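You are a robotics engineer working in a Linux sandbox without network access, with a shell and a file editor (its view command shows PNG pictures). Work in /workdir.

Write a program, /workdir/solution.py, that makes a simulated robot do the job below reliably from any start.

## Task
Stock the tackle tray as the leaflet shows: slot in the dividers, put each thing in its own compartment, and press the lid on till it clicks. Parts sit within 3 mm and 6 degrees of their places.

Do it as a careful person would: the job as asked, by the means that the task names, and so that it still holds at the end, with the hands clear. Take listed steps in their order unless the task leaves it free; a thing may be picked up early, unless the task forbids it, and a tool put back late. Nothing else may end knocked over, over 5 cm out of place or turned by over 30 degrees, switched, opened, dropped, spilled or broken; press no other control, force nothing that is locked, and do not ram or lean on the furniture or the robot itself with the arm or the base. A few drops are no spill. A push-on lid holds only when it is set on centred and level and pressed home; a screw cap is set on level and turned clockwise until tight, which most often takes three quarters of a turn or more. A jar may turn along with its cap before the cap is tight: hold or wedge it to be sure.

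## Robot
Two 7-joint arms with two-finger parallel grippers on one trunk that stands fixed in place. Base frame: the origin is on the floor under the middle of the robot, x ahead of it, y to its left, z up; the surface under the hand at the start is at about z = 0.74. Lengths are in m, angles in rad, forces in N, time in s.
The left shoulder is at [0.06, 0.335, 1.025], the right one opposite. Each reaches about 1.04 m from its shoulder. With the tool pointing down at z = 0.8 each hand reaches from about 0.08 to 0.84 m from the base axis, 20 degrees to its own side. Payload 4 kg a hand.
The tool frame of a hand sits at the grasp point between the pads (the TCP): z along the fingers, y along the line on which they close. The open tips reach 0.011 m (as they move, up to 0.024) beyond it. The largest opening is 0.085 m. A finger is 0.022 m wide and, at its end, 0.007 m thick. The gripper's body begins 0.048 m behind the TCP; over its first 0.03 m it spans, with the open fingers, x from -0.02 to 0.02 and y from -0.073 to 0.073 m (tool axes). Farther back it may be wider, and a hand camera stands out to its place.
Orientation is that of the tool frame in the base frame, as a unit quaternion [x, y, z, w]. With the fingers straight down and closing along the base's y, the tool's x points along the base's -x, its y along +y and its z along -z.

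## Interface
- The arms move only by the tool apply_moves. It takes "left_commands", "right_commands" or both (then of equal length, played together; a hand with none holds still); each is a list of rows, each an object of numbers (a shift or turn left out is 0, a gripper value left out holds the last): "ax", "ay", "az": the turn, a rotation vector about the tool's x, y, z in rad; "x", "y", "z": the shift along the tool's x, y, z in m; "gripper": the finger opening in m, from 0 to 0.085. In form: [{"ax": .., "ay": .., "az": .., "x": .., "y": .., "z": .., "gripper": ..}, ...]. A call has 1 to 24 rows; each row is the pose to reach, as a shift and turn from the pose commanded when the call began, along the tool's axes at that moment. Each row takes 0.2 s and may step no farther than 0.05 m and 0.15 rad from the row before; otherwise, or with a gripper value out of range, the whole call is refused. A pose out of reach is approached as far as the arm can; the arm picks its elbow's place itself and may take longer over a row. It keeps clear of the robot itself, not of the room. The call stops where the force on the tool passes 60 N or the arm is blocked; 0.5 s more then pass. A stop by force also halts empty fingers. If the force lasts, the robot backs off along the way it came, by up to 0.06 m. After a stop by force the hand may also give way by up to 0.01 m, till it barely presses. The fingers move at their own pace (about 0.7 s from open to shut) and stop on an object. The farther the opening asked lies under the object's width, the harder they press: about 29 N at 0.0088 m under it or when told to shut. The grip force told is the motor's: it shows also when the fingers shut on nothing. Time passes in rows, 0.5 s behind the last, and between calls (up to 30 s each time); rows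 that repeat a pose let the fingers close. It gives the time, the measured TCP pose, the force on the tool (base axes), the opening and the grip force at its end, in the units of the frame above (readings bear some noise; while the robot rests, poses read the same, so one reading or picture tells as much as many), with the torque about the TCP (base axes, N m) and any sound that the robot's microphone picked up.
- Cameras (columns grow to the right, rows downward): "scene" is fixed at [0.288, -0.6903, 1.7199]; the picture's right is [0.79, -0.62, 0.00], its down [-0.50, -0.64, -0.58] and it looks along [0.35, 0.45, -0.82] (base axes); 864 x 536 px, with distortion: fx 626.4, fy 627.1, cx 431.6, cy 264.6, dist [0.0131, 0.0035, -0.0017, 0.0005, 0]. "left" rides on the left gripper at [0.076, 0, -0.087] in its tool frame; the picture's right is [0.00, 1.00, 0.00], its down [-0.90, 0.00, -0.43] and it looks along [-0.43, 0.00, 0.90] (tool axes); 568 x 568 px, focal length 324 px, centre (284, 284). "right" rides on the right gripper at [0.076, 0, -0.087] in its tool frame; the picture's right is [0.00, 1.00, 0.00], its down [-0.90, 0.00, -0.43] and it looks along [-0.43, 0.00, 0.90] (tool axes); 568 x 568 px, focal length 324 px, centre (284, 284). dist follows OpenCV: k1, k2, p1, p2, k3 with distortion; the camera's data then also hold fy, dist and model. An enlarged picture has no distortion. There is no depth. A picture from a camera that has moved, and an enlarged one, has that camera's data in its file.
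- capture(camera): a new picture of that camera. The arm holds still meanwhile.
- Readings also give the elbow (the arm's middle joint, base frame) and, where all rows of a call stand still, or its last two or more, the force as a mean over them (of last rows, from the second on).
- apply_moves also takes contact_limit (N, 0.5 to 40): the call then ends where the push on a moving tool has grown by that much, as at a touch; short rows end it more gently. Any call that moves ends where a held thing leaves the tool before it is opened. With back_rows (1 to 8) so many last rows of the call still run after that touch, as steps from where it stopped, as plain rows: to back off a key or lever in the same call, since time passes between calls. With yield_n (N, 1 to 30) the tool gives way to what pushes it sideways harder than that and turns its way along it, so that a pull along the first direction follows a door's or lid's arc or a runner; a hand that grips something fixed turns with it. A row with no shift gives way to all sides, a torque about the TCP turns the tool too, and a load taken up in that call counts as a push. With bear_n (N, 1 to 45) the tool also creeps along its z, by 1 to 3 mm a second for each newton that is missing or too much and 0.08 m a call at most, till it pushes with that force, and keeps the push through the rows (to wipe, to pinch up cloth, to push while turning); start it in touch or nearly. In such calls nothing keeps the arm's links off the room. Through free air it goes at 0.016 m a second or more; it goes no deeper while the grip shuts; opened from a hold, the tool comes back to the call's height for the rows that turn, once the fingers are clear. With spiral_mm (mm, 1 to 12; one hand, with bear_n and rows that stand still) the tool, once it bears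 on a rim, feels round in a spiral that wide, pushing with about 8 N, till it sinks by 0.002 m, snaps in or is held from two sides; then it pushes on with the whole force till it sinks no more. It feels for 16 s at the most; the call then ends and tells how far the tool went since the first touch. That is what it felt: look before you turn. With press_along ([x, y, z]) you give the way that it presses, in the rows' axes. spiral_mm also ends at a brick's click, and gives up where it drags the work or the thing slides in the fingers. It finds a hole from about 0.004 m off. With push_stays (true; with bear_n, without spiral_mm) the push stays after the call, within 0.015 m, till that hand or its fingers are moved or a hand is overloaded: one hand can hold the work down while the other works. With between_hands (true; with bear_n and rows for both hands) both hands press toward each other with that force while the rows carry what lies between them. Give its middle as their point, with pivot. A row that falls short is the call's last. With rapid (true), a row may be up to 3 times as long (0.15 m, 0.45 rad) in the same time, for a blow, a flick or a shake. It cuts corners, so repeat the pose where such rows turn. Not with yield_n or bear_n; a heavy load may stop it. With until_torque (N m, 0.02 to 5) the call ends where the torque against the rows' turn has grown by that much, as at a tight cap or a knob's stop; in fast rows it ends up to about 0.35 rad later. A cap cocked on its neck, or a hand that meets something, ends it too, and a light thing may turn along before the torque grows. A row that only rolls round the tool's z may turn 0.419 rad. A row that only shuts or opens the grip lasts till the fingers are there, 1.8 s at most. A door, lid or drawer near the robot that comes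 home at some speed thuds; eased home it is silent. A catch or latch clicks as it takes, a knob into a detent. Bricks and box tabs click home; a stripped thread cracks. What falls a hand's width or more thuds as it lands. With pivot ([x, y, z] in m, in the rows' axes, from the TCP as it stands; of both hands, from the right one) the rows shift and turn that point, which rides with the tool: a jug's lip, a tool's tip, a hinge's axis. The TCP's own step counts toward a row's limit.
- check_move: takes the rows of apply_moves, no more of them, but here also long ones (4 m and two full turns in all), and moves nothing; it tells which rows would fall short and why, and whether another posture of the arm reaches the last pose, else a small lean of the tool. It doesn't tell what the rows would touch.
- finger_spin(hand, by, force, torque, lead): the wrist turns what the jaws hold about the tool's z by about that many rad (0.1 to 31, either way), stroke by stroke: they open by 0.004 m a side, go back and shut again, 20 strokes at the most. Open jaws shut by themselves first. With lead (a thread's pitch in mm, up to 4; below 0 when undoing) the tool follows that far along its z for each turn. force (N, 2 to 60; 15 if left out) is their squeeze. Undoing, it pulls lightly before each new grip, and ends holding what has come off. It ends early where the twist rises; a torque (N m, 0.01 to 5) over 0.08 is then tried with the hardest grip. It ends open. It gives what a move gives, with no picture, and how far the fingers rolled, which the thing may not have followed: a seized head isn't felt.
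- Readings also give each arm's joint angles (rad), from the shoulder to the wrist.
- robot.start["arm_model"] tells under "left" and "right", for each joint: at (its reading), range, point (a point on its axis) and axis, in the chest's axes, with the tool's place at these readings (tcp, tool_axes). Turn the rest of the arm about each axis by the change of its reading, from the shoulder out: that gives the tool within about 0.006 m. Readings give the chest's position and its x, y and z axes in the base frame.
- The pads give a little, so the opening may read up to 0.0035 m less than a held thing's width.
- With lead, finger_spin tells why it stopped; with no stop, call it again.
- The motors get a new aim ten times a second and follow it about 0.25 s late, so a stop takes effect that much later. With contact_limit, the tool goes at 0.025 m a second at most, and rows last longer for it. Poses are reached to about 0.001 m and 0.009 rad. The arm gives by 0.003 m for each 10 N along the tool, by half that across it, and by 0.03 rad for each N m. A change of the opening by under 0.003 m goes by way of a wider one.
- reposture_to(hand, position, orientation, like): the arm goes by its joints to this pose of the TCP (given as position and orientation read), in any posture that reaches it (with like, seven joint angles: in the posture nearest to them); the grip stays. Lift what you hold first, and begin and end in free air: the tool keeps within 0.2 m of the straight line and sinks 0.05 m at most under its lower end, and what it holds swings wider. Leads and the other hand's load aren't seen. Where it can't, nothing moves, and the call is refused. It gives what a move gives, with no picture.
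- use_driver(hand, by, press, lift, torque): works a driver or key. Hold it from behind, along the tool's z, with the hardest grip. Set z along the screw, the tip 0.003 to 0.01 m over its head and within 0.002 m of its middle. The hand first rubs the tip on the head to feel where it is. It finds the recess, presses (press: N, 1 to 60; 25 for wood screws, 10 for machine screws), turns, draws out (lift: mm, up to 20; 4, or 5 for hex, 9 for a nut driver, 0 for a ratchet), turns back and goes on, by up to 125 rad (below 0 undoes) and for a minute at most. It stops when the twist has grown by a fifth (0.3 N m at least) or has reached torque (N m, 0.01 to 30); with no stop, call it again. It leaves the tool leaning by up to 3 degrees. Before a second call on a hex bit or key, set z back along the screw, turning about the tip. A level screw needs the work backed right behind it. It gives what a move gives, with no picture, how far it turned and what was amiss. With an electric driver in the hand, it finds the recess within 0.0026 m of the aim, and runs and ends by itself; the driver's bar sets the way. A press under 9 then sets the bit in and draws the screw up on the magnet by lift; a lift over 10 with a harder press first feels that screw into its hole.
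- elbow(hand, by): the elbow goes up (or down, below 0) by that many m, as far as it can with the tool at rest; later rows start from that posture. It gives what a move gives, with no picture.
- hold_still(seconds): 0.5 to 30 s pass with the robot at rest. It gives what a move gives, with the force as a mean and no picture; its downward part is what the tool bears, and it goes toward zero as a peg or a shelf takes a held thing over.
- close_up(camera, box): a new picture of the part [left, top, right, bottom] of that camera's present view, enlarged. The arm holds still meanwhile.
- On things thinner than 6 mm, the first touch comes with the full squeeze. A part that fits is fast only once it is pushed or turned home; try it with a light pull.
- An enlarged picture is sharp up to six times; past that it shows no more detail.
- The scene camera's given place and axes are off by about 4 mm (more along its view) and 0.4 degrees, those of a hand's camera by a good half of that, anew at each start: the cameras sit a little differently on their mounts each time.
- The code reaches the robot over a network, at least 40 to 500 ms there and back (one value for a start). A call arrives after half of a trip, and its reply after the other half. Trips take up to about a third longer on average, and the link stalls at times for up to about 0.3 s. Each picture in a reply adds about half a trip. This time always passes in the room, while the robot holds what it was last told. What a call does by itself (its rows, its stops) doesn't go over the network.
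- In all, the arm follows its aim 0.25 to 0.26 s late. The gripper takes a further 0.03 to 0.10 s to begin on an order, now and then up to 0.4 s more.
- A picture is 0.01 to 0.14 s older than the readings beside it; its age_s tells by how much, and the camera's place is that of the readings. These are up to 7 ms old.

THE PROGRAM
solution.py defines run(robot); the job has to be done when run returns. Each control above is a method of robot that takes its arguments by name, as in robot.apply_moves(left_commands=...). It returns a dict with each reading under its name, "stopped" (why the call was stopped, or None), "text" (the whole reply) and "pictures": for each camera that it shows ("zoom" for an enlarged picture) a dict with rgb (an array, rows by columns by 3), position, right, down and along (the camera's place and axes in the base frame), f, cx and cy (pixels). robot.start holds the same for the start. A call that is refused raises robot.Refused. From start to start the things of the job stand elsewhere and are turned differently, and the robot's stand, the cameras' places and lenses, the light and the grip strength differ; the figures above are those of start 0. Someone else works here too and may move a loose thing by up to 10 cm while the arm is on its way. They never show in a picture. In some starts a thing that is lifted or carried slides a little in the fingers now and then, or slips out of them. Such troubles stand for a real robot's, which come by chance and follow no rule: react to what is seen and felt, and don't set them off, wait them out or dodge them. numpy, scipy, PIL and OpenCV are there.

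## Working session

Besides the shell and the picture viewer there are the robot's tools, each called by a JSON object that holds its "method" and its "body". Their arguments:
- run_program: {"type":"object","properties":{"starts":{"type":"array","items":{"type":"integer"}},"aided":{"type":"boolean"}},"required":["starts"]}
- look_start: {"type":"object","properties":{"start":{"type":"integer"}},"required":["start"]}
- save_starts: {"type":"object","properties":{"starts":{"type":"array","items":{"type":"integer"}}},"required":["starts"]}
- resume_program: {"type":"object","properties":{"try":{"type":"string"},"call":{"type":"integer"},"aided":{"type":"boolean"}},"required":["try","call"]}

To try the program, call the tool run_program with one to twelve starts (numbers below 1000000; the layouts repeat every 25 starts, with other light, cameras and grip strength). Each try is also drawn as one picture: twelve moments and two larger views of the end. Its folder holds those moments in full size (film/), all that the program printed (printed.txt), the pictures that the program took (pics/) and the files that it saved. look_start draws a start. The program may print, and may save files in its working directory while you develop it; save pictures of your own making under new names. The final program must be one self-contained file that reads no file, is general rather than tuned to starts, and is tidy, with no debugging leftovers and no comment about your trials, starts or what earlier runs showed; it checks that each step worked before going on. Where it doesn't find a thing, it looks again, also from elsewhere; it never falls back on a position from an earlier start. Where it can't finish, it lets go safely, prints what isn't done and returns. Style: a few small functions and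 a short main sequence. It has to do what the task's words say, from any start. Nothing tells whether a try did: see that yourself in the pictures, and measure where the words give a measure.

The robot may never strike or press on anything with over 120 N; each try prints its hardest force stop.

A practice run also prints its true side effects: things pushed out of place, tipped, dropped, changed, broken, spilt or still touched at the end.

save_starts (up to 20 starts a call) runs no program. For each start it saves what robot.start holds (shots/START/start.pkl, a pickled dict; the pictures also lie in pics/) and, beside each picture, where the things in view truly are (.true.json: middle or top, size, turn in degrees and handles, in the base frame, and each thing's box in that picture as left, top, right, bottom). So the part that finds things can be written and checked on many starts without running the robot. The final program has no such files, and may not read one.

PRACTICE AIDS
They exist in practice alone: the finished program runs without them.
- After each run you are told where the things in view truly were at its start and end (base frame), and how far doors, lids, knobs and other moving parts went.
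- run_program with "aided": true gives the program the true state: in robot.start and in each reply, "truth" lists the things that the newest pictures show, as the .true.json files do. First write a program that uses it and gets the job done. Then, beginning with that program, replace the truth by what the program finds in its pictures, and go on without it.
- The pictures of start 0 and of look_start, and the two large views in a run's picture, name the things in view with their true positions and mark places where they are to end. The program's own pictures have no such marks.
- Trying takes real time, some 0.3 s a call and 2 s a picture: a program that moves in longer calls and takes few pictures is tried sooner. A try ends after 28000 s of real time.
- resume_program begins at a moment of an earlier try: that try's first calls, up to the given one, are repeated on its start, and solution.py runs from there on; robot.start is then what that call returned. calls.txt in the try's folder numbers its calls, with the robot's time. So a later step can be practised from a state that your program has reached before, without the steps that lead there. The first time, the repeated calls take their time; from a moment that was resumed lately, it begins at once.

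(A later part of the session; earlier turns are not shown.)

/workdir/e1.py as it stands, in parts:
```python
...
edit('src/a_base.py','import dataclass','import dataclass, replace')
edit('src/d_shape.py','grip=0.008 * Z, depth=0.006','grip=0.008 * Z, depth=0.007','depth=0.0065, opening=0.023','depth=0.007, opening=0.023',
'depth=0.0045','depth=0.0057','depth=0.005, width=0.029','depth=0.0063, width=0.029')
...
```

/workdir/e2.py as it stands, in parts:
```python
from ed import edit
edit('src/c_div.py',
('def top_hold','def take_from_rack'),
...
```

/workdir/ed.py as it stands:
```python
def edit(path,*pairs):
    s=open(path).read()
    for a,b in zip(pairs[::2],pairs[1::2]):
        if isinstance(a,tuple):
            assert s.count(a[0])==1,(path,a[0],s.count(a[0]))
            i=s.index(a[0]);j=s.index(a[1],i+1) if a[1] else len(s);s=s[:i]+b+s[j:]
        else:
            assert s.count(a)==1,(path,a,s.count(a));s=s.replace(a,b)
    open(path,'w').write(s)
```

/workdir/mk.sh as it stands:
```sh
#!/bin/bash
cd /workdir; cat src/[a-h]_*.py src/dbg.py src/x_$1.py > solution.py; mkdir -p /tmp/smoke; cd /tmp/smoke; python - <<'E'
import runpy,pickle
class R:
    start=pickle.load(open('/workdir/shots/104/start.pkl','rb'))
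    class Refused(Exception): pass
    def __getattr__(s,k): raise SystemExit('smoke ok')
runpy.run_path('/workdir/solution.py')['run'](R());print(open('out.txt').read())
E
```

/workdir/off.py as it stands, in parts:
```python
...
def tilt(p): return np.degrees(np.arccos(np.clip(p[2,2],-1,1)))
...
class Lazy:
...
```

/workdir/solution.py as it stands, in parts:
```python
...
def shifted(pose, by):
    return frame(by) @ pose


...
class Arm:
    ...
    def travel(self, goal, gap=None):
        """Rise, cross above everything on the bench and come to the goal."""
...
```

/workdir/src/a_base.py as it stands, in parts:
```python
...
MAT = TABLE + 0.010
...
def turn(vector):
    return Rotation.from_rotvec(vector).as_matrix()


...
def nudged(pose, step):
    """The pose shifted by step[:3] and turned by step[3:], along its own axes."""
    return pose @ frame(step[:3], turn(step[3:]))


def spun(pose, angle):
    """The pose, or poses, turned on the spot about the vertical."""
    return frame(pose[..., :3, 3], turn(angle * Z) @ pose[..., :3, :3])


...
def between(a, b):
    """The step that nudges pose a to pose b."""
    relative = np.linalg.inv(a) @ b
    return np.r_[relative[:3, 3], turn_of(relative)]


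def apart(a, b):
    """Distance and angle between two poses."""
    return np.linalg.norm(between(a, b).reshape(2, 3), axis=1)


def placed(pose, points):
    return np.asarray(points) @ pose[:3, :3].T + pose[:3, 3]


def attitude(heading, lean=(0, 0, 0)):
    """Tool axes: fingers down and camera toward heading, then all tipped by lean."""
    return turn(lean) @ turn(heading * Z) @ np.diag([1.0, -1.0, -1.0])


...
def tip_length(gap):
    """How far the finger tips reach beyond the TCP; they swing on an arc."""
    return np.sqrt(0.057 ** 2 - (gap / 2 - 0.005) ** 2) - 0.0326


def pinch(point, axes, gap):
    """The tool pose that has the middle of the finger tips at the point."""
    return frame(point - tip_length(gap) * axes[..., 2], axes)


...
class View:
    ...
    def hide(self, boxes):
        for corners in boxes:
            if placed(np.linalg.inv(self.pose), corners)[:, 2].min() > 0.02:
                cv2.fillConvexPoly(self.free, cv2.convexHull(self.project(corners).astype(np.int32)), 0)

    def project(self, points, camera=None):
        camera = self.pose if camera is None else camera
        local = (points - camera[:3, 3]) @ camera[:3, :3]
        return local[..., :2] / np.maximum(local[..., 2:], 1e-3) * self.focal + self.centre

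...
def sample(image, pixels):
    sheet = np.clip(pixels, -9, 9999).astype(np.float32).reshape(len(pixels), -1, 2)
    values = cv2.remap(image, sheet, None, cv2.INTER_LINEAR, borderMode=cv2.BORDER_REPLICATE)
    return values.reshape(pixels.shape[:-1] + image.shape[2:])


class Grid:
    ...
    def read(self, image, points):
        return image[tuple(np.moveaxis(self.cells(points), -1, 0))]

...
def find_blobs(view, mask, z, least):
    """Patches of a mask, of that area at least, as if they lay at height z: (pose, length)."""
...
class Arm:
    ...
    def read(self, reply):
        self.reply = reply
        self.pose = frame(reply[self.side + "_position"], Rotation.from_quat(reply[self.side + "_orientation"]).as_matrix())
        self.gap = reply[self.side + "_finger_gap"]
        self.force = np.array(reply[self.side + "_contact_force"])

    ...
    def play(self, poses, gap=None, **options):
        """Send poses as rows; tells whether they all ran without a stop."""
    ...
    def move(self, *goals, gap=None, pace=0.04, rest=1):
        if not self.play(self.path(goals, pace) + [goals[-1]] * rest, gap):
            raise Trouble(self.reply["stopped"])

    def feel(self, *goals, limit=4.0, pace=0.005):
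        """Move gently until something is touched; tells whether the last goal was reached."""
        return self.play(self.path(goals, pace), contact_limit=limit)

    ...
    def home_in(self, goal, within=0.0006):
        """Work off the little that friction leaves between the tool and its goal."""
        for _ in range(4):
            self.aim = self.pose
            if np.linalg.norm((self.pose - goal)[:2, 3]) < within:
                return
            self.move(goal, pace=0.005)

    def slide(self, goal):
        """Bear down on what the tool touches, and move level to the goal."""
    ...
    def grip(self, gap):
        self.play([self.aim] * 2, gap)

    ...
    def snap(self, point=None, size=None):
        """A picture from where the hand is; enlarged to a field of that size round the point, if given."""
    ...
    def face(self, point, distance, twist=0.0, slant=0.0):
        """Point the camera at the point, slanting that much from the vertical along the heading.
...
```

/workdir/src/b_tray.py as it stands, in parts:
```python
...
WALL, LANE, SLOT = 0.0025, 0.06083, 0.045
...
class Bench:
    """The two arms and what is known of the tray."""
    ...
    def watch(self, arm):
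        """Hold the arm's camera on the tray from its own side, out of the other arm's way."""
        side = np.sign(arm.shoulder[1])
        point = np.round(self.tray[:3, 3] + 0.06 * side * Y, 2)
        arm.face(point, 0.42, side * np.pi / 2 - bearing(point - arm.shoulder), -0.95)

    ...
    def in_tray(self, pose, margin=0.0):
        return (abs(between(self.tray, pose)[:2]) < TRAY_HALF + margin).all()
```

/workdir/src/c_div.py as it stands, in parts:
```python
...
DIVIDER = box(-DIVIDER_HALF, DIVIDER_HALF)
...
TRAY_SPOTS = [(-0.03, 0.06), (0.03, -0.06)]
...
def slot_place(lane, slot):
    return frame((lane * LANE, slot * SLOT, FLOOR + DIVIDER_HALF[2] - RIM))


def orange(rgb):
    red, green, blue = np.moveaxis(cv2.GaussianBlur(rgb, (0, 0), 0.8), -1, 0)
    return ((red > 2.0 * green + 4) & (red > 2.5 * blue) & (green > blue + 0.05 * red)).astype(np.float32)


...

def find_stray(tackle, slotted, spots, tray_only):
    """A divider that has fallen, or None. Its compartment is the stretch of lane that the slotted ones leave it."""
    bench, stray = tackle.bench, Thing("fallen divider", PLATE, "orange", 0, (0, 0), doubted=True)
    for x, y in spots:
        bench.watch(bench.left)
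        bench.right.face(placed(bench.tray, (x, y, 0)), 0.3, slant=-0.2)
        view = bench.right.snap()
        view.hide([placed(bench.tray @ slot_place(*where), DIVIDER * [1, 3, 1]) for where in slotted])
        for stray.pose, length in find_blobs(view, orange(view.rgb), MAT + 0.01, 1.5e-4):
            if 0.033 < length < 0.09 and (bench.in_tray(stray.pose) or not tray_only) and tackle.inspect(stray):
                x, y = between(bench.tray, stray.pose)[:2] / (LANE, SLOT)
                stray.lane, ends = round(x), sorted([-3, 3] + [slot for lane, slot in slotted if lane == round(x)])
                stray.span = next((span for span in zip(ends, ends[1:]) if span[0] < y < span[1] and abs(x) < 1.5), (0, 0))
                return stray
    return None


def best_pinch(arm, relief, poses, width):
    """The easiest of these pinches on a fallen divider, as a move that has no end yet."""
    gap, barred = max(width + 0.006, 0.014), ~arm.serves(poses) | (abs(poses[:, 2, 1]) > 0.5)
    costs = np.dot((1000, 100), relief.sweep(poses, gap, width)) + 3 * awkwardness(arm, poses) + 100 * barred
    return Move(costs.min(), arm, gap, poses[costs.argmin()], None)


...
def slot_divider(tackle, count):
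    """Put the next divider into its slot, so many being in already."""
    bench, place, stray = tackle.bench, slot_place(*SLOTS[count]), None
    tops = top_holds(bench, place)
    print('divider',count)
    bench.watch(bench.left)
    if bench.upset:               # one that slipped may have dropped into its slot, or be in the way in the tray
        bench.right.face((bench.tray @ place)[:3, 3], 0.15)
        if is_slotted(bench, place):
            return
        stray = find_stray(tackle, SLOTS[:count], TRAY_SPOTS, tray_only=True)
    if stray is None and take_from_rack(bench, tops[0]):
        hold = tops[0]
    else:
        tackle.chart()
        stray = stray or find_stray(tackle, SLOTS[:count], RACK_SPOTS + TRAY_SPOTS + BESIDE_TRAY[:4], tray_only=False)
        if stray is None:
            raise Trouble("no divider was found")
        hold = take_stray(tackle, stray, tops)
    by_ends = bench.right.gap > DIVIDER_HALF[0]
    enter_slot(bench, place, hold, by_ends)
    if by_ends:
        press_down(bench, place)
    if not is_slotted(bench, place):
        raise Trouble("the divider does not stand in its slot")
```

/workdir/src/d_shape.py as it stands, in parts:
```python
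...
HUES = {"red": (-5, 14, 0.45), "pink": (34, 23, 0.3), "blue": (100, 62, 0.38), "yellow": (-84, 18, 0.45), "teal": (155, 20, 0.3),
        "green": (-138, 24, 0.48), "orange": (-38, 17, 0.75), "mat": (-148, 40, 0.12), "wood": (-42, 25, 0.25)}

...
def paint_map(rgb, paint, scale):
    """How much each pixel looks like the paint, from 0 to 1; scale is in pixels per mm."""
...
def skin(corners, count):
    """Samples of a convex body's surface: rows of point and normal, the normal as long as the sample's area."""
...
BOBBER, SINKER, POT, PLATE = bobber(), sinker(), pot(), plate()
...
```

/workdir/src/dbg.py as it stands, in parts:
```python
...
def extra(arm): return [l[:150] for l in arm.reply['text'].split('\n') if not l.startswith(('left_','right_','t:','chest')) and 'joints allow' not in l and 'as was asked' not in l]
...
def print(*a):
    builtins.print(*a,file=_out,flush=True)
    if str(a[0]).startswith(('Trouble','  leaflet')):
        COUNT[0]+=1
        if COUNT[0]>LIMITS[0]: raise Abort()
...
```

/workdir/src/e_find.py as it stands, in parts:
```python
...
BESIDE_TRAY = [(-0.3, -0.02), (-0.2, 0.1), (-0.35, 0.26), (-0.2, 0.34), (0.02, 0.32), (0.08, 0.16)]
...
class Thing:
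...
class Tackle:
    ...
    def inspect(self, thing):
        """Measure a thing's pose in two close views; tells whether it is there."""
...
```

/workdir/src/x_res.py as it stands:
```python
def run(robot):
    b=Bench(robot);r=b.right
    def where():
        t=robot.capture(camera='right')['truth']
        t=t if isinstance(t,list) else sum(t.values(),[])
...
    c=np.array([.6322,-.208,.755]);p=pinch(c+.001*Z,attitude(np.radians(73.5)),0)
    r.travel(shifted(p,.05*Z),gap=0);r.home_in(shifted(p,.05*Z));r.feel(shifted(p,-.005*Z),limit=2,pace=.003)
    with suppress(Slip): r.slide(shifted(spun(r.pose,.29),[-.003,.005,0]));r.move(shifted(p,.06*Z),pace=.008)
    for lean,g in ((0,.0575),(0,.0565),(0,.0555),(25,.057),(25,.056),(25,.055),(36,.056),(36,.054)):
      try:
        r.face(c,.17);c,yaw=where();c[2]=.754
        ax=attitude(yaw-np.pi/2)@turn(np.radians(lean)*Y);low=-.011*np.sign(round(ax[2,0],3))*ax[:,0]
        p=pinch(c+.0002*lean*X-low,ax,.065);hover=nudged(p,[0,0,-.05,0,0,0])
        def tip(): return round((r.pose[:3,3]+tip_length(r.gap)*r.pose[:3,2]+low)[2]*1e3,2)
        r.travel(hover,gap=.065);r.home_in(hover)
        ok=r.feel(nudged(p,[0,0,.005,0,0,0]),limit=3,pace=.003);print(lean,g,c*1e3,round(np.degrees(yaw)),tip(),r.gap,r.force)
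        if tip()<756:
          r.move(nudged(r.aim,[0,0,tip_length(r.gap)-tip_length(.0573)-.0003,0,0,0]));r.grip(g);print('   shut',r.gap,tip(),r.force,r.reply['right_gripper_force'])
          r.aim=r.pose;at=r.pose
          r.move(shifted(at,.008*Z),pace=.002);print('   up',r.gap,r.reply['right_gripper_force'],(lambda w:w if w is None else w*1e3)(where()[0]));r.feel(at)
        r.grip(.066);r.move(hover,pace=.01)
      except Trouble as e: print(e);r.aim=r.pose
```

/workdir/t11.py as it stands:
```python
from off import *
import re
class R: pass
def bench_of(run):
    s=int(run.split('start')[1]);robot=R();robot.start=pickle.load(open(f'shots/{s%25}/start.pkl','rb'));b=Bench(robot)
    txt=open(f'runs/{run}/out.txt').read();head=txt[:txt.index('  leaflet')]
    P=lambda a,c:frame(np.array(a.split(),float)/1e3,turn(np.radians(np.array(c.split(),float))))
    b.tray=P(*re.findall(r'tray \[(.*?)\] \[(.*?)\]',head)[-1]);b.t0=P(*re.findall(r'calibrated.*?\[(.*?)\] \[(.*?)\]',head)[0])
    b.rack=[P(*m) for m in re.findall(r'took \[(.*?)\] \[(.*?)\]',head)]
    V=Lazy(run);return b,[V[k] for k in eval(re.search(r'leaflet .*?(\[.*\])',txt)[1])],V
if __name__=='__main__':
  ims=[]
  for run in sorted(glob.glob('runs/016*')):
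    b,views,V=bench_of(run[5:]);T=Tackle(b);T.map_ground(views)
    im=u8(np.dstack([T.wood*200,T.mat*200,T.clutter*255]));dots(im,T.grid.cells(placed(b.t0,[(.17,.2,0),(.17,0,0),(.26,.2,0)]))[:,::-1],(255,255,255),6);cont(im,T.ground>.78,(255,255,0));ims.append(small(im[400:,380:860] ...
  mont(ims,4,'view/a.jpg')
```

View /workdir/view/a.jpg

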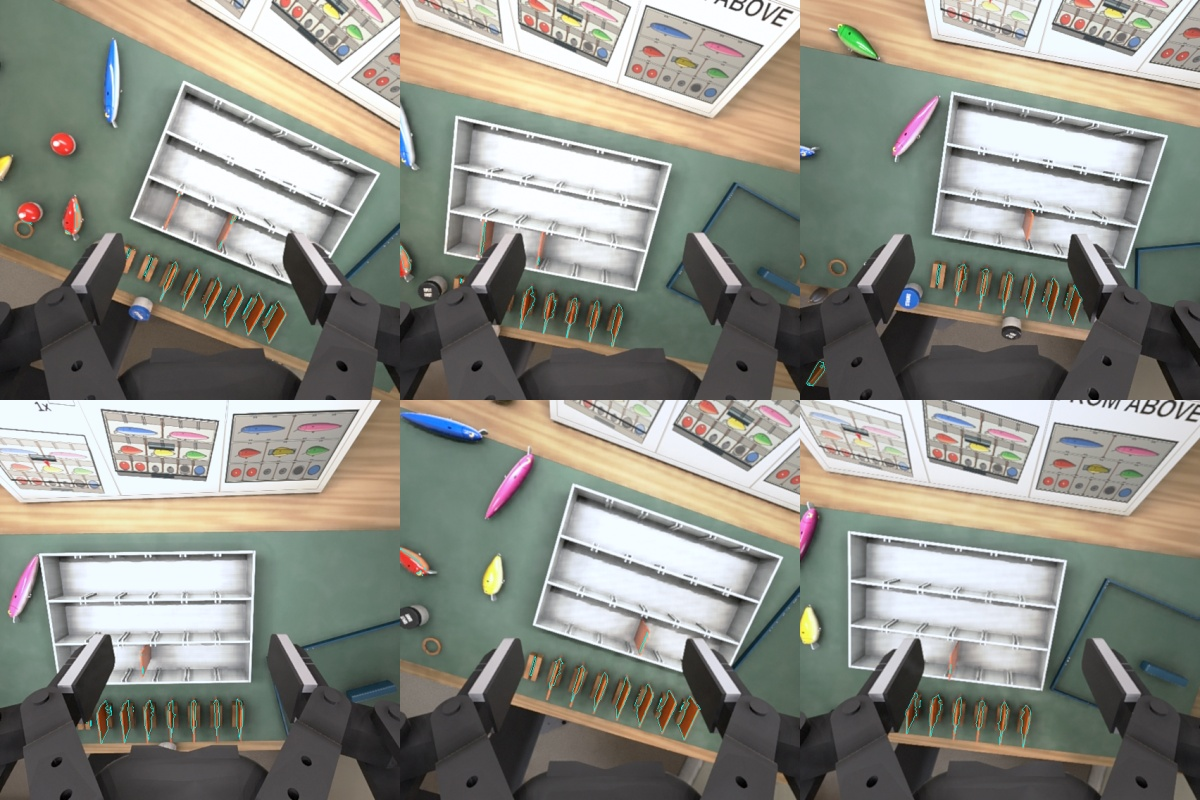

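```bash
cd /workdir && python - <<'E'
from t11 import *
def chroma(v,px):
    logs=np.log(cv2.GaussianBlur(v.rgb,(0,0),.6)+6);l=sample(logs,px);return l[...,0]-l[...,1]+1j*(l[...,2]-l[...,1])
for run,ks,pt in (('025_start108',(20,21),(.62,-.126,.77)),('025_start116',(14,15),(.639,-.279,.77)),('025_start101',(14,15),(.675,-.2,.77))):
    V=Lazy(run)
    for k in ks:
        v=V[k];px=v.project(np.array(pt))+np.indices((40,40)).T-20;c=chroma(v,px);c=c[c.real>.35]
        print(run,k,len(c),np.percentile(np.angle(c,deg=True),[10,50,90]),np.percentile(abs(c),[10,50,90]))
for run in sorted(glob.glob('runs/025*'))+sorted(glob.glob('runs/021*')):
    V=Lazy(run);n=0
    for tag,name,ks,p in V.N:
        if name=='fallen divider' and tag=='inspect' and n<2:
            n+=1
            for k in ks:
                v=V[k];c=chroma(v,v.project(placed(p,skin(PLATE.hull*.8,100)[:,:3])));print(run[5:],k,np.round(p[:3,3]*1e3),round(tilt(p)),np.percentile(np.angle(c,deg=True),[10,50,90]).round(),np.percentile(abs(c),[10,50,90]))
E
```

```text
025_start108 20 380 [-28.65 -22.52 -19.43] [0.42 0.54 0.75]
025_start108 21 213 [-27.82 -23.34 -19.17] [0.41 0.6  0.76]
025_start116 14 318 [-32.06 -22.56 -15.2 ] [0.4  0.5  0.65]
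025_start116 15 251 [-29.94 -19.61 -17.98] [0.38 0.47 0.68]
025_start101 14 543 [-33.39 -23.42 -21.77] [0.45 0.6  0.77]
025_start101 15 266 [-27.29 -19.81 -17.19] [0.4  0.49 0.7 ]
025_start100 34 [ 637. -225.  755.] 0 [-43. -40. -37.] [1.14 1.2  1.27]
025_start100 35 [ 637. -225.  755.] 0 [-32. -29. -26.] [0.79 0.92 0.98]
025_start100 42 [ 632. -182.  756.] 3 [-41. -39. -36.] [1.13 1.21 1.28]
025_start100 43 [ 632. -182.  756.] 3 [-27. -25. -21.] [0.65 0.81 0.88]
025_start101 67 [ 672. -222.  754.] 0 [-45. -40. -31.] [0.96 1.23 1.48]
025_start101 68 [ 672. -222.  754.] 0 [-38. -32. -24.] [0.8  1.05 1.18]
025_start101 75 [ 673. -209.  758.] 4 [-41. -35. -28.] [0.87 1.13 1.35]
025_start101 76 [ 673. -209.  758.] 4 [-42. -34. -21.] [0.74 1.13 1.39]
025_start103 33 [ 579. -188.  754.] 0 [-43. -41. -39.] [1.23 1.3  1.36]
025_start103 34 [ 579. -188.  754.] 0 [-34. -31. -26.] [0.86 0.97 1.09]
025_start103 45 [ 579. -192.  755.] 1 [-43. -41. -38.] [1.21 1.27 1.34]
025_start103 46 [ 579. -192.  755.] 1 [-34. -30. -26.] [0.83 0.94 1.07]
025_start105 33 [ 632. -148.  754.] 0 [-42. -39. -37.] [1.17 1.23 1.31]
025_start105 34 [ 632. -148.  754.] 0 [-35. -31. -27.] [0.88 1.02 1.11]
025_start105 45 [ 632. -154.  755.] 0 [-43. -40. -35.] [1.18 1.25 1.34]
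025_start105 46 [ 632. -154.  755.] 0 [-36. -32. -28.] [0.89 1.03 1.11]
025_start106 21 [ 574. -332.  754.] 0 [-40. -38. -35.] [1.12 1.24 1.31]
025_start106 22 [ 574. -332.  754.] 0 [-35. -32. -28.] [0.93 1.02 1.14]
025_start106 29 [ 577. -311.  755.] 1 [-39. -36. -33.] [1.06 1.17 1.26]
025_start106 30 [ 577. -311.  755.] 1 [-31. -29. -26.] [0.87 0.94 1.02]
025_start108 89 [ 617. -114.  772.] 76 [-37. -30. -27.] [0.76 0.87 1.1 ]
025_start108 90 [ 617. -114.  772.] 76 [-41. -35. -20.] [0.2  1.07 1.32]
025_start108 132 [555.  88. 767.] 106 [-141.   -5.    2.] [0.21 1.24 2.01]
025_start108 133 [555.  88. 767.] 106 [-138.  -28.    1.] [0.23 0.94 1.95]
025_start116 55 [ 629. -264.  757.] 2 [-43. -40. -33.] [1.01 1.22 1.45]
025_start116 56 [ 629. -264.  757.] 2 [-43. -29. -23.] [0.75 0.98 1.36]
025_start116 63 [ 627. -263.  756.] 3 [-43. -39. -33.] [1.   1.24 1.47]
025_start116 64 [ 627. -263.  756.] 3 [-40. -32. -24.] [0.75 1.02 1.3 ]
025_start119 15 [ 632. -208.  755.] 0 [-43. -41. -39.] [1.18 1.27 1.36]
025_start119 16 [ 632. -208.  755.] 0 [-38. -34. -28.] [0.84 1.06 1.17]
025_start119 27 [ 634. -210.  754.] 0 [-43. -41. -39.] [1.19 1.28 1.36]
025_start119 28 [ 634. -210.  754.] 0 [-38. -34. -29.] [0.85 1.05 1.16]
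021_start76 66 [ 597. -257.  761.] 144 [-44. -42. -39.] [1.3  1.34 1.4 ]
021_start76 67 [ 597. -257.  761.] 144 [-48. -47. -45.] [1.48 1.51 1.56]
021_start76 75 [ 596. -257.  761.] 143 [-44. -42. -40.] [1.3  1.34 1.39]
021_start76 76 [ 596. -257.  761.] 143 [-48. -46. -44.] [1.45 1.47 1.51]
021_start77 78 [ 610. -292.  758.] 15 [-40. -27. -26.] [0.84 0.87 1.19]
021_start77 79 [ 610. -292.  758.] 15 [-39. -26. -24.] [0.8  0.83 1.14]
021_start77 88 [ 582. -291.  759.] 14 [-40. -27. -25.] [0.82 0.86 1.18]
021_start77 89 [ 582. -291.  759.] 14 [-40. -27. -24.] [0.82 0.86 1.22]
021_start79 71 [ 567. -224.  761.] 37 [-50. -48. -47.] [1.51 1.54 1.58]
021_start79 72 [ 567. -224.  761.] 37 [-47. -45. -44.] [1.4  1.43 1.46]
021_start80 67 [ 519. -144.  764.] 0 [-41. -38. -32.] [0.97 1.17 1.35]
021_start80 68 [ 519. -144.  764.] 0 [-38. -36. -34.] [1.09 1.14 1.19]
021_start82 67 [ 506. -237.  752.] 1 [-42. -40. -29.] [0.96 1.24 1.38]
021_start82 68 [ 506. -237.  752.] 1 [-36. -33. -31.] [0.98 1.05 1.12]
021_start83 68 [ 568. -112.  758.] 10 [-45. -33. -32.] [0.93 0.98 1.38]
021_start83 69 [ 568. -112.  758.] 10 [-43. -39. -29.] [0.9  1.12 1.29]
021_start83 77 [538. 101. 768.] 74 [-140.   -8.   -2.] [0.23 1.46 2.09]
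021_start83 78 [538. 101. 768.] 74 [-66.  -6.   6.] [0.33 1.66 2.06]
021_start86 68 [564.  32. 751.] 1 [-38. -33. -25.] [0.81 1.02 1.19]
021_start86 69 [564.  32. 751.] 1 [-36. -34. -30.] [0.99 1.05 1.13]
021_start86 77 [570.  57. 752.] 1 [-35. -31. -25.] [0.8  0.96 1.12]
021_start86 78 [570.  57. 752.] 1 [-35. -34. -32.] [1.03 1.06 1.13]
021_start87 63 [ 469. -228.  763.] 0 [-41. -36. -32.] [0.99 1.18 1.35]
021_start87 64 [ 469. -228.  763.] 0 [-35. -33. -31.] [1.03 1.08 1.1 ]
021_start87 75 [ 468. -228.  764.] 0 [-40. -36. -32.] [0.99 1.18 1.34]
021_start87 76 [ 468. -228.  764.] 0 [-35. -32. -30.] [1.02 1.07 1.1 ]
021_start91 79 [ 524. -126.  752.] 2 [-43. -40. -33.] [1.05 1.19 1.33]
021_start91 80 [ 524. -126.  752.] 2 [-39. -33. -27.] [0.87 1.02 1.1 ]
021_start91 88 [491. -60. 764.] 76 [-53. -13.  -2.] [0.47 1.44 2.24]
021_start91 89 [491. -60. 764.] 76 [-18.  -3.  37.] [0.15 1.94 2.18]
021_start94 67 [545. -78. 762.] 34 [-44. -43. -41.] [1.35 1.4  1.44]
021_start94 68 [545. -78. 762.] 34 [-47. -46. -45.] [1.46 1.49 1.53]
021_start94 76 [545. -77. 762.] 36 [-45. -43. -42.] [1.37 1.42 1.46]
021_start94 77 [545. -77. 762.] 36 [-48. -46. -45.] [1.48 1.51 1.55]
021_start95 67 [577. 111. 767.] 100 [-132.  -11.   -1.] [0.18 1.24 2.16]
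021_start95 68 [577. 111. 767.] 100 [-139.   -9.    2.] [0.22 1.19 2.02]
021_start95 69 [581. 112. 768.] 102 [-141.  -18.   -2.] [0.22 0.67 1.96]
021_start95 70 [581. 112. 768.] 102 [-63. -12.  -1.] [0.37 1.3  2.09]
021_start97 81 [ 468. -151.  764.] 0 [-41. -37. -30.] [0.89 1.1  1.27]
021_start97 82 [ 468. -151.  764.] 0 [-38. -35. -33.] [1.02 1.08 1.14]
```

```bash
cd /workdir && python - <<'E'
from ed import edit
edit('src/c_div.py',('def find_stray','def best_pinch'),'''def find_stray(tackle, slotted, spots):
    """A divider that has fallen, or None. Its compartment is the stretch of lane that the slotted ones leave it."""
    bench = tackle.bench
    for spot in spots:
        bench.watch(bench.left)
        bench.right.face(placed(bench.tray, (*spot, 0)), 0.3, slant=-0.2)
        view, inside, others = bench.right.snap(), spot in TRAY_SPOTS, [bench.tray @ slot_place(*where) for where in slotted]
        view.hide([placed(other, DIVIDER * [1, 3, 1]) for other in others])
        mask = paint_map(view.rgb, "peach", 1) if inside else orange(view.rgb)      # it looks paler in the white tray
        for pose, length in find_blobs(view, mask, MAT + 0.02 * inside, 1e-4):
            stray = Thing("fallen divider", PLATE, "peach" if inside else "orange", 0, (0, 0), pose, doubted=True)
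            if (0.033 < length < 0.09 and bench.in_tray(pose) == inside and tackle.inspect(stray)
                    and all(apart(stray.pose, other)[0] > 0.003 for other in others)):
                x, y = between(bench.tray, stray.pose)[:2] / (LANE, SLOT)
                stray.lane, ends = round(x), sorted([-3, 3] + [slot for lane, slot in slotted if lane == round(x)])
                stray.span = next((span for span in zip(ends, ends[1:]) if span[0] < y < span[1] and abs(x) < 1.5), (0, 0))
                return stray
    return None


''',
'TRAY_SPOTS, tray_only=True)','TRAY_SPOTS)',
'RACK_SPOTS + TRAY_SPOTS + BESIDE_TRAY[:4], tray_only=False)','RACK_SPOTS + TRAY_SPOTS + BESIDE_TRAY[:4])',
'MAT + 0.02 * inside, 1e-4','MAT + 0.012, 1e-4')
edit('src/d_shape.py','"orange": (-38, 17, 0.75), ','"orange": (-38, 17, 0.75), "peach": (-30, 22, 0.35),\n        ')
E
sed -n '/^def find_stray/,/^def best_hold/p' src/c_div.py | tail -12; grep -n "peach" src/d_shape.py; ./mk.sh res
```

```text
                return stray
    return None


def best_pinch(arm, relief, poses, width):
    """The easiest of these pinches on a fallen divider, as a move that has no end yet."""
    gap, barred = max(width + 0.006, 0.014), ~arm.serves(poses) | (abs(poses[:, 2, 1]) > 0.5)
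    costs = np.dot((1000, 100), relief.sweep(poses, gap, width)) + 3 * awkwardness(arm, poses) + 100 * barred
    return Move(costs.min(), arm, gap, poses[costs.argmin()], None)


def best_hold(arm, relief, pose, tops):
5:        "green": (-138, 24, 0.48), "orange": (-38, 17, 0.75), "peach": (-30, 22, 0.35),smoke ok
```

{"method": "resume_program", "body": {"try": "025_start119", "call": 67, "aided": true}}

```text
start 119: the program ran to its end; ended at 292 s after 88 calls; force stops 0; side effects: none; picture: runs/030_start119/film.png
truly, at the start (base frame, m): divider middle [0.52, -0.054, 0.767], turned 0.0 degrees; divider middle [0.52, -0.09, 0.767], turned 0.0 degrees; divider middle [0.52, -0.126, 0.767], turned 0.0 degrees; divider middle [0.52, -0.162, 0.767], turned 0.0 degrees; divider middle [0.52, -0.198, 0.767], turned 0.0 degrees; divider middle [0.52, -0.234, 0.767], turned 0.0 degrees; divider middle [0.52, -0.27, 0.767], turned 0.0 degrees; divider middle [0.52, -0.306, 0.767], turned 0.0 degrees; blue minnow lure middle [0.697, 0.015, 0.758], turned 31.0 degrees; pink minnow lure middle [0.848, 0.157, 0.748], turned -60.0 degrees; red crankbait middle [0.584, 0.075, 0.759], turned -6.0 degrees; yellow crankbait middle [0.556, 0.252, 0.749], turned 102.0 degrees; green crankbait middle [0.672, 0.257, 0.749], turned -23.0 degrees; round bobber middle [0.783, 0.049, 0.766], turned 169.0 degrees; round bobber middle [0.78, 0.209, 0.766], turned 28.0 degrees; bell sinker middle [0.432, 0.12, 0.749], turned 120.0 degrees
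truly, at the end (base frame, m): divider middle [0.637, -0.209, 0.755], turned 72.0 degrees; divider middle [0.52, -0.09, 0.767], turned 0.0 degrees; divider middle [0.52, -0.126, 0.767], turned 0.0 degrees; divider middle [0.52, -0.162, 0.767], turned 0.0 degrees; divider middle [0.52, -0.198, 0.767], turned 0.0 degrees; divider middle [0.52, -0.234, 0.767], turned 0.0 degrees; divider middle [0.52, -0.27, 0.767], turned 0.0 degrees; divider middle [0.52, -0.306, 0.767], turned 0.0 degrees; blue minnow lure middle [0.697, 0.015, 0.758], turned 31.0 degrees; pink minnow lure middle [0.848, 0.157, 0.748], turned -60.0 degrees; red crankbait middle [0.584, 0.075, 0.759], turned -6.0 degrees; yellow crankbait middle [0.556, 0.252, 0.749], turned 102.0 degrees; green crankbait middle [0.672, 0.257, 0.749], turned -23.0 degrees; round bobber middle [0.783, 0.049, 0.766], turned 170.0 degrees; round bobber middle [0.78, 0.209, 0.766], turned 28.0 degrees; bell sinker middle [0.432, 0.12, 0.749], turned 120.0 degrees
```

```bash
cd /workdir && cat runs/030_start119/out.txt | cut -c1-200; ls runs/030_start119/pics | tail -5
```

```text
  slid [0.3 0.1 0. ] [ 0.8 -1.8  2.2] []
0 0.0575 [ 631. -206.  754.] 72 754.19 0.0647 [-0.3 -0.3  1.2]
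   shut 0.0578 754.35 [0.1 1.2 0.2] 0.0
   up 0.0578 0.1 [ 631. -206.  755.]
0 0.0565 [ 631. -206.  754.] 72 754.32 0.0648 [0.4 0.2 0.6]
   shut 0.0571 754.49 [-0.4 -0.1  0.4] 0.0
   up 0.0571 0.0 [ 631. -206.  755.]
0 0.0555 [ 631. -206.  754.] 72 754.26 0.0653 [-0.5  0.2  1.1]
   shut 0.0558 754.5 [-0.6 -1.1  0.8] 0.5
   up 0.0558 0.0 [ 631. -206.  755.]
25 0.057 [ 631. -206.  754.] 72 771.82 0.065 [-0.2 -0.3 -0.1]
25 0.056 [ 633. -209.  754.] 72 776.26 0.0651 [ 0.7 -0.4  0.1]
25 0.055 [ 634. -209.  754.] 72 770.58 0.0649 [0.4 0.5 0.4]
36 0.056 [ 637. -209.  754.] 72 783.75 0.0653 [-0.7  0.   0.1]
36 0.054 [ 636. -209.  754.] 72 790.19 0.0653 [-0.1  0.   0.8]
159_right.png
169_right.json
169_right.png
178_right.json
178_right.png
```

```bash
cd /workdir && python - <<'E'
from ed import edit
edit('src/x_res.py','((0,.0575),(0,.0565),(0,.0555),(25,.057),(25,.056),(25,.055),(36,.056),(36,.054))','((0,.0545),(0,.0535),(0,.0525),(0,.051),(5,.0545),(5,.053))',
('    r.travel(shifted(p,.05*Z),gap=0)','    for lean,g'),'',
"r.aim=r.pose;at=r.pose","r.aim=r.pose;at=r.pose;r.snap(c,.09)")
E
./mk.sh res; tail -22 solution.py | cut -c1-150
```

```text
def run(robot):
    b=Bench(robot);r=b.right
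    def where():
        t=robot.capture(camera='right')['truth']
        t=t if isinstance(t,list) else sum(t.values(),[])
        d=[x for x in t if 'divider' in str(x.get('name',x.get('what',x))) and x['centre'][0]>.58]
        return (np.array(d[0]['centre']),np.radians([v for k,v in d[0].items() if 'turn' in k or 'yaw' in k][0]%180)) if d else (None,None)
    c=np.array([.6322,-.208,.755]);p=pinch(c+.001*Z,attitude(np.radians(73.5)),0)
    for lean,g in ((0,.0545),(0,.0535),(0,.0525),(0,.051),(5,.0545),(5,.053)):
      try:
        r.face(c,.17);c,yaw=where();c[2]=.754
        ax=attitude(yaw-np.pi/2)@turn(np.radians(lean)*Y);low=-.011*np.sign(round(ax[2,0],3))*ax[:,0]
        p=pinch(c+.0002*lean*X-low,ax,.065);hover=nudged(p,[0,0,-.05,0,0,0])
        def tip(): return round((r.pose[:3,3]+tip_length(r.gap)*r.pose[:3,2]+low)[2]*1e3,2)
        r.travel(hover,gap=.065);r.home_in(hover)
        ok=r.feel(nudged(p,[0,0,.005,0,0,0]),limit=3,pace=.003);print(lean,g,c*1e3,round(np.degrees(yaw)),tip(),r.gap,r.force)
        if tip()<756:
          r.move(nudged(r.aim,[0,0,tip_length(r.gap)-tip_length(.0573)-.0003,0,0,0]));r.grip(g);print('   shut',r.gap,tip(),r.force,r.reply['right_gri
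          r.aim=r.pose;at=r.pose;r.snap(c,.09)
          r.move(shifted(at,.008*Z),pace=.002);print('   up',r.gap,r.reply['right_gripper_force'],(lambda w:w if w is None else w*1e3)(where()[0]));r.
        r.grip(.066);r.move(hover,pace=.01)
      except Trouble as e: print(e);r.aim=r.posesmoke ok
```

{"method": "resume_program", "body": {"try": "025_start119", "call": 67, "aided": true}}

```text
start 119: the program ran to its end; ended at 263 s after 78 calls; force stops 0; side effects: none; picture: runs/031_start119/film.png
truly, at the start (base frame, m): divider middle [0.52, -0.054, 0.767], turned 0.0 degrees; divider middle [0.52, -0.09, 0.767], turned 0.0 degrees; divider middle [0.52, -0.126, 0.767], turned 0.0 degrees; divider middle [0.52, -0.162, 0.767], turned 0.0 degrees; divider middle [0.52, -0.198, 0.767], turned 0.0 degrees; divider middle [0.52, -0.234, 0.767], turned 0.0 degrees; divider middle [0.52, -0.27, 0.767], turned 0.0 degrees; divider middle [0.52, -0.306, 0.767], turned 0.0 degrees; blue minnow lure middle [0.697, 0.015, 0.758], turned 31.0 degrees; pink minnow lure middle [0.848, 0.157, 0.748], turned -60.0 degrees; red crankbait middle [0.584, 0.075, 0.759], turned -6.0 degrees; yellow crankbait middle [0.556, 0.252, 0.749], turned 102.0 degrees; green crankbait middle [0.672, 0.257, 0.749], turned -23.0 degrees; round bobber middle [0.783, 0.049, 0.766], turned 169.0 degrees; round bobber middle [0.78, 0.209, 0.766], turned 28.0 degrees; bell sinker middle [0.432, 0.12, 0.749], turned 120.0 degrees
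truly, at the end (base frame, m): divider middle [0.632, -0.208, 0.755], turned 71.0 degrees; divider middle [0.52, -0.09, 0.767], turned 0.0 degrees; divider middle [0.52, -0.126, 0.767], turned 0.0 degrees; divider middle [0.52, -0.162, 0.767], turned 0.0 degrees; divider middle [0.52, -0.198, 0.767], turned 0.0 degrees; divider middle [0.52, -0.234, 0.767], turned 0.0 degrees; divider middle [0.52, -0.27, 0.767], turned 0.0 degrees; divider middle [0.52, -0.306, 0.767], turned 0.0 degrees; blue minnow lure middle [0.697, 0.015, 0.758], turned 31.0 degrees; pink minnow lure middle [0.848, 0.157, 0.748], turned -60.0 degrees; red crankbait middle [0.584, 0.075, 0.759], turned -6.0 degrees; yellow crankbait middle [0.556, 0.252, 0.749], turned 102.0 degrees; green crankbait middle [0.672, 0.257, 0.749], turned -23.0 degrees; round bobber middle [0.783, 0.049, 0.766], turned 170.0 degrees; round bobber middle [0.78, 0.209, 0.766], turned 28.0 degrees; bell sinker middle [0.432, 0.12, 0.749], turned 120.0 degrees
```

```bash
cd /workdir && cat runs/031_start119/out.txt | cut -c1-200; ls runs/031_start119/pics | grep zoom | tail -8
```

```text
0 0.0545 [ 632. -208.  754.] 73 754.1 0.0651 [0.3 0.  1.4]
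   shut 0.0552 755.37 [-1.1 -0.1  2.7] 0.2
   up 0.0552 0.1 [ 632. -207.  755.]
0 0.0535 [ 633. -207.  754.] 73 754.03 0.0652 [0.6 1.1 0.5]
   shut 0.0537 755.75 [ 0.6 -1.3  3.4] 1.2
   up 0.053 0.1 [ 633. -206.  755.]
0 0.0525 [ 633. -206.  754.] 72 754.31 0.0655 [-1.   0.   1.6]
   shut 0.0527 756.05 [-0.4 -0.8  2.9] 0.8
   up 0.0526 0.1 [ 633. -206.  755.]
0 0.051 [ 632. -208.  754.] 71 754.28 0.0654 [-0.8  0.6  0.7]
   shut 0.0503 755.88 [ 0.1 -0.1  4. ] 1.0
   up 0.051 0.0 [ 631. -208.  755.]
5 0.0545 [ 632. -208.  754.] 71 788.99 0.0654 [-0.2  0.2  1.1]
5 0.053 [ 632. -208.  754.] 71 788.31 0.0651 [-1.1 -0.4  0.4]
098_zoom.json
098_zoom.png
115_zoom.json
115_zoom.png
131_zoom.json
131_zoom.png
148_zoom.json
148_zoom.png
```

```bash
cd /workdir && python - <<'E'
import cv2,numpy as np
a=[cv2.imread(f'runs/031_start119/pics/{k}_zoom.png') for k in ('098','148')]
cv2.imwrite('view/a.jpg',np.hstack([cv2.resize(x,(450,450)) for x in a]))
E
```

```text
(no output)
```

View /workdir/view/a.jpg

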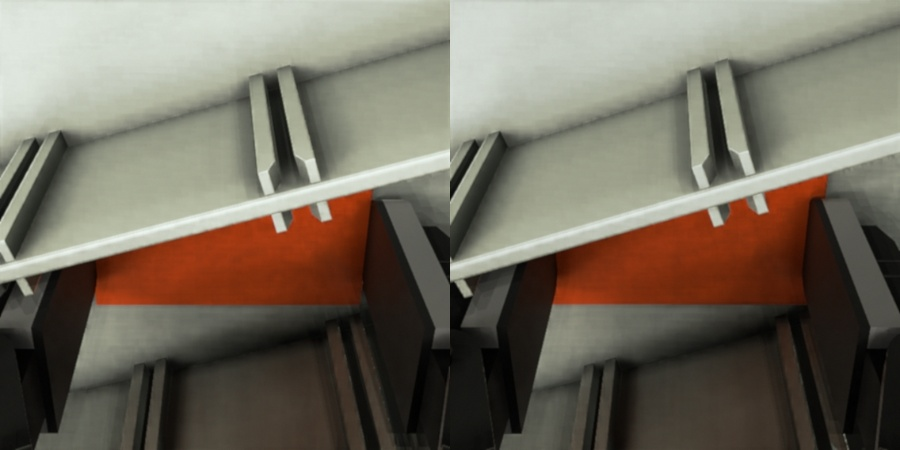

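```bash
cd /workdir && cat > src/x_res.py <<'E'
def run(robot):
    b=Bench(robot);r=b.right
    def where():
        t=robot.capture(camera='right')['truth']
        t=t if isinstance(t,list) else sum(t.values(),[])
        d=[x for x in t if 'divider' in str(x.get('name',x.get('what',x))) and x['centre'][0]>.58]
        return (np.array(d[0]['centre']),np.radians([v for k,v in d[0].items() if 'turn' in k or 'yaw' in k][0]%180)) if d else (None,None)
    c=np.array([.6322,-.208,.755])
    for F,g in ((8,0),(15,0),(15,.052),(25,0),(25,.052)):
      try:
        r.face(c,.17);c,yaw=where();c[2]=.754
        ax=attitude(yaw-np.pi/2)
        p=pinch(c,ax,.065);hover=nudged(p,[0,0,-.05,0,0,0])
        def tip(): return round((r.pose[:3,3]+tip_length(r.gap)*r.pose[:3,2])[2]*1e3,2)
        r.travel(hover,gap=.064);r.home_in(hover)
        ok=r.feel(nudged(p,[0,0,.005,0,0,0]),limit=3,pace=.003);print(F,g,c*1e3,round(np.degrees(yaw)),tip(),r.gap,r.force)
        if tip()<756:
          at=r.pose
          r.play([r.aim]*8,bear_n=F);print('   bear',r.gap,tip(),r.force,extra(r));r.aim=r.pose
          rows=[{'z':0.}]*6+[{'z':0.,'gripper':g}]+[{'z':0.}]*4
          r.read(robot.apply_moves(right_commands=rows,bear_n=F));print('   shut',r.gap,tip(),r.force,r.reply['right_gripper_force'],extra(r))
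          r.aim=r.pose
          r.move(shifted(at,.010*Z),pace=.002);print('   up',r.gap,r.reply['right_gripper_force'],tip(),(lambda w:w if w is None else w*1e3)(where()[0]));r.feel(at)
        r.grip(.066);r.move(hover,pace=.01)
      except Trouble as e: print(e);r.aim=r.pose
E
./mk.sh res
```

```text
smoke ok
```

{"method": "resume_program", "body": {"try": "025_start119", "call": 67, "aided": true}}

```text
start 119: the program ran to its end; ended at 282 s after 65 calls; force stops 0; side effects: none; picture: runs/032_start119/film.png
truly, at the start (base frame, m): divider middle [0.52, -0.054, 0.767], turned 0.0 degrees; divider middle [0.52, -0.09, 0.767], turned 0.0 degrees; divider middle [0.52, -0.126, 0.767], turned 0.0 degrees; divider middle [0.52, -0.162, 0.767], turned 0.0 degrees; divider middle [0.52, -0.198, 0.767], turned 0.0 degrees; divider middle [0.52, -0.234, 0.767], turned 0.0 degrees; divider middle [0.52, -0.27, 0.767], turned 0.0 degrees; divider middle [0.52, -0.306, 0.767], turned 0.0 degrees; blue minnow lure middle [0.697, 0.015, 0.758], turned 31.0 degrees; pink minnow lure middle [0.848, 0.157, 0.748], turned -60.0 degrees; red crankbait middle [0.584, 0.075, 0.759], turned -6.0 degrees; yellow crankbait middle [0.556, 0.252, 0.749], turned 102.0 degrees; green crankbait middle [0.672, 0.257, 0.749], turned -23.0 degrees; round bobber middle [0.783, 0.049, 0.766], turned 169.0 degrees; round bobber middle [0.78, 0.209, 0.766], turned 28.0 degrees; bell sinker middle [0.432, 0.12, 0.749], turned 120.0 degrees
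truly, at the end (base frame, m): divider middle [0.636, -0.198, 0.755], turned 75.0 degrees; divider middle [0.52, -0.09, 0.767], turned 0.0 degrees; divider middle [0.52, -0.126, 0.767], turned 0.0 degrees; divider middle [0.52, -0.162, 0.767], turned 0.0 degrees; divider middle [0.52, -0.198, 0.767], turned 0.0 degrees; divider middle [0.52, -0.234, 0.767], turned 0.0 degrees; divider middle [0.52, -0.27, 0.767], turned 0.0 degrees; divider middle [0.52, -0.306, 0.767], turned 0.0 degrees; blue minnow lure middle [0.698, 0.016, 0.758], turned 31.0 degrees; pink minnow lure middle [0.848, 0.157, 0.748], turned -60.0 degrees; red crankbait middle [0.584, 0.075, 0.759], turned -6.0 degrees; yellow crankbait middle [0.556, 0.252, 0.749], turned 102.0 degrees; green crankbait middle [0.672, 0.257, 0.749], turned -23.0 degrees; round bobber middle [0.783, 0.049, 0.766], turned 170.0 degrees; round bobber middle [0.78, 0.209, 0.766], turned 28.0 degrees; bell sinker middle [0.432, 0.12, 0.749], turned 120.0 degrees
```

```bash
cd /workdir && cat runs/032_start119/out.txt | cut -c1-250
```

```text
8 0 [ 632. -208.  754.] 73 754.51 0.0644 [-0.2 -0.2  1.1]
   bear 0.0647 754.19 [-3.3 -0.7  8.6] []
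   shut 0.0001 755.42 [1.  0.6 7.5] 13.8 []
   up 0.0001 13.9 755.32 [ 630. -209.  755.]
15 0 [ 630. -206.  754.] 73 754.31 0.0644 [-0.3  0.4  1.7]
   bear 0.0644 754.01 [ 2.2 -0.6 18.2] []
   shut 0.0 755.32 [ 0.3 -2.2 15.7] 6.9 []
   up 0.0 6.1 755.32 [ 633. -202.  755.]
15 0.052 [ 631. -211.  754.] 74 754.1 0.064 [-0.5 -0.1  0.5]
   bear 0.0654 754.08 [-3.9  0.1 15.1] []
   shut 0.0536 755.33 [-3.1 -0.8 14.4] 6.8 []
   up 0.0519 2.4 755.89 [ 631. -210.  755.]
25 0 [ 631. -210.  754.] 75 754.36 0.0646 [-0.1  0.4  1.7]
   bear 0.0658 754.2 [-8.2 -0.9 25.4] []
   shut 0.0 754.93 [-1.5 -2.4 25.3] 7.0 []
   up 0.0 6.0 755.12 [ 635. -206.  755.]
25 0.052 [ 637. -198.  754.] 75 754.24 0.0645 [-0.2 -0.3  0.2]
   bear 0.0653 754.06 [-8.4 -1.5 26.2] []
   shut 0.0537 755.06 [-1.1 -1.9 24.4] 8.3 []
   up 0.053 5.0 755.31 [ 637. -197.  755.]
```

```bash
cd /workdir && grep -m3 "calibrated\|tray \[" runs/025_start119/out.txt | cut -c1-200; cat > src/x_res.py <<'E'
def run(robot):
    b=Bench(robot);r=b.right
    def where():
        t=robot.capture(camera='right')['truth']
        t=t if isinstance(t,list) else sum(t.values(),[])
        d=[x for x in t if 'divider' in str(x.get('name',x.get('what',x))) and x['centre'][0]>.58]
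        return (np.array(d[0]['centre']),np.radians([v for k,v in d[0].items() if 'turn' in k or 'yaw' in k][0]%180)) if d else (None,None)
    c=np.array([.6322,-.208,.755])
    for lean,off in ((20,.004),(28,.008),(34,.009),(39,.011),(34,.009),(28,.008)):
      try:
        for _ in range(2):
          r.face(c,.17);c,yaw=where();c[2]=.754;print(c*1e3,np.degrees(yaw))
          if abs(yaw-np.pi/2)<.06 and abs(c[0]-.634)<.003: break
          p=pinch(c+.002*Z,attitude(yaw-np.pi/2),.03)
          r.travel(shifted(p,.05*Z),gap=.03);r.home_in(shifted(p,.05*Z));r.feel(shifted(p,-.005*Z),limit=2,pace=.003)
          with suppress(Slip): r.slide(shifted(spun(r.pose,np.pi/2-yaw),[.634-c[0],0,0]))
          r.move(shifted(r.aim,.06*Z),pace=.008)
        ax=attitude(yaw-np.pi/2)@turn(np.radians(lean)*Y);low=-.011*np.sign(round(ax[2,0],3))*ax[:,0]
        p=pinch(np.r_[.6292+off,c[1:]]-low,ax,.065);hover=nudged(p,[0,0,-.05,0,0,0])
        def tip(): return round((r.pose[:3,3]+tip_length(r.gap)*r.pose[:3,2]+low)[2]*1e3,2)
        r.travel(hover,gap=.065);r.home_in(hover)
        ok=r.feel(nudged(p,[0,0,.005,0,0,0]),limit=3,pace=.003);print(lean,c*1e3,round(np.degrees(yaw)),tip(),r.gap,r.force,ax[:,2])
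        if tip()<756:
          r.move(nudged(r.aim,[0,0,tip_length(r.gap)-tip_length(.0573),0,0,0]));r.grip(0);print('   shut',r.gap,tip(),r.force,r.reply['right_gripper_force'])
          r.aim=r.pose;at=r.pose
          with suppress(Slip): r.move(shifted(at,.008*Z),pace=.002);print('   up',r.gap,r.reply['right_gripper_force'],(lambda w:w if w is None else w*1e3)(where()[0]));r.feel(at)
        r.grip(.066);r.move(hover,pace=.01)
      except Trouble as e: print(e);r.aim=r.pose
E
./mk.sh res
```

```text
  calibrated 682 0.07165507521116388 [ 690.5 -180.7  790. ] [ 0.    0.   -0.01] wall 40 cpu 1 apply 8/29 captu 1/3 close 4/7
  calibrated 732 0.05733695786087993 [ 689.9 -180.9  790. ] [0.   0.   0.06] wall 64 cpu 1 apply 13/46 captu 1/3 close 8/14smoke ok
```

{"method": "resume_program", "body": {"try": "025_start119", "call": 67, "aided": true}}

```text
start 119: the program ran to its end; ended at 345 s after 106 calls; force stops 0; side effects: none; picture: runs/033_start119/film.png
truly, at the start (base frame, m): divider middle [0.52, -0.054, 0.767], turned 0.0 degrees; divider middle [0.52, -0.09, 0.767], turned 0.0 degrees; divider middle [0.52, -0.126, 0.767], turned 0.0 degrees; divider middle [0.52, -0.162, 0.767], turned 0.0 degrees; divider middle [0.52, -0.198, 0.767], turned 0.0 degrees; divider middle [0.52, -0.234, 0.767], turned 0.0 degrees; divider middle [0.52, -0.27, 0.767], turned 0.0 degrees; divider middle [0.52, -0.306, 0.767], turned 0.0 degrees; blue minnow lure middle [0.697, 0.015, 0.758], turned 31.0 degrees; pink minnow lure middle [0.848, 0.157, 0.748], turned -60.0 degrees; red crankbait middle [0.584, 0.075, 0.759], turned -6.0 degrees; yellow crankbait middle [0.556, 0.252, 0.749], turned 102.0 degrees; green crankbait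 middle [0.672, 0.257, 0.749], turned -23.0 degrees; round bobber middle [0.783, 0.049, 0.766], turned 169.0 degrees; round bobber middle [0.78, 0.209, 0.766], turned 28.0 degrees; bell sinker middle [0.432, 0.12, 0.749], turned 120.0 degrees
truly, at the end (base frame, m): divider middle [0.636, -0.198, 0.755], turned 90.0 degrees; divider middle [0.52, -0.09, 0.767], turned 0.0 degrees; divider middle [0.52, -0.126, 0.767], turned 0.0 degrees; divider middle [0.52, -0.162, 0.767], turned 0.0 degrees; divider middle [0.52, -0.198, 0.767], turned 0.0 degrees; divider middle [0.52, -0.234, 0.767], turned 0.0 degrees; divider middle [0.52, -0.27, 0.767], turned 0.0 degrees; divider middle [0.52, -0.306, 0.767], turned 0.0 degrees; blue minnow lure middle [0.697, 0.015, 0.758], turned 31.0 degrees; pink minnow lure middle [0.848, 0.157, 0.748], turned -60.0 degrees; red crankbait middle [0.584, 0.075, 0.759], turned -6.0 degrees; yellow crankbait middle [0.556, 0.252, 0.749], turned 102.0 degrees; green crankbait middle [0.672, 0.257, 0.749], turned -23.0 degrees; round bobber middle [0.783, 0.049, 0.766], turned 170.0 degrees; round bobber middle [0.78, 0.209, 0.766], turned 28.0 degrees; bell sinker middle [0.432, 0.12, 0.749], turned 120.0 degrees
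```

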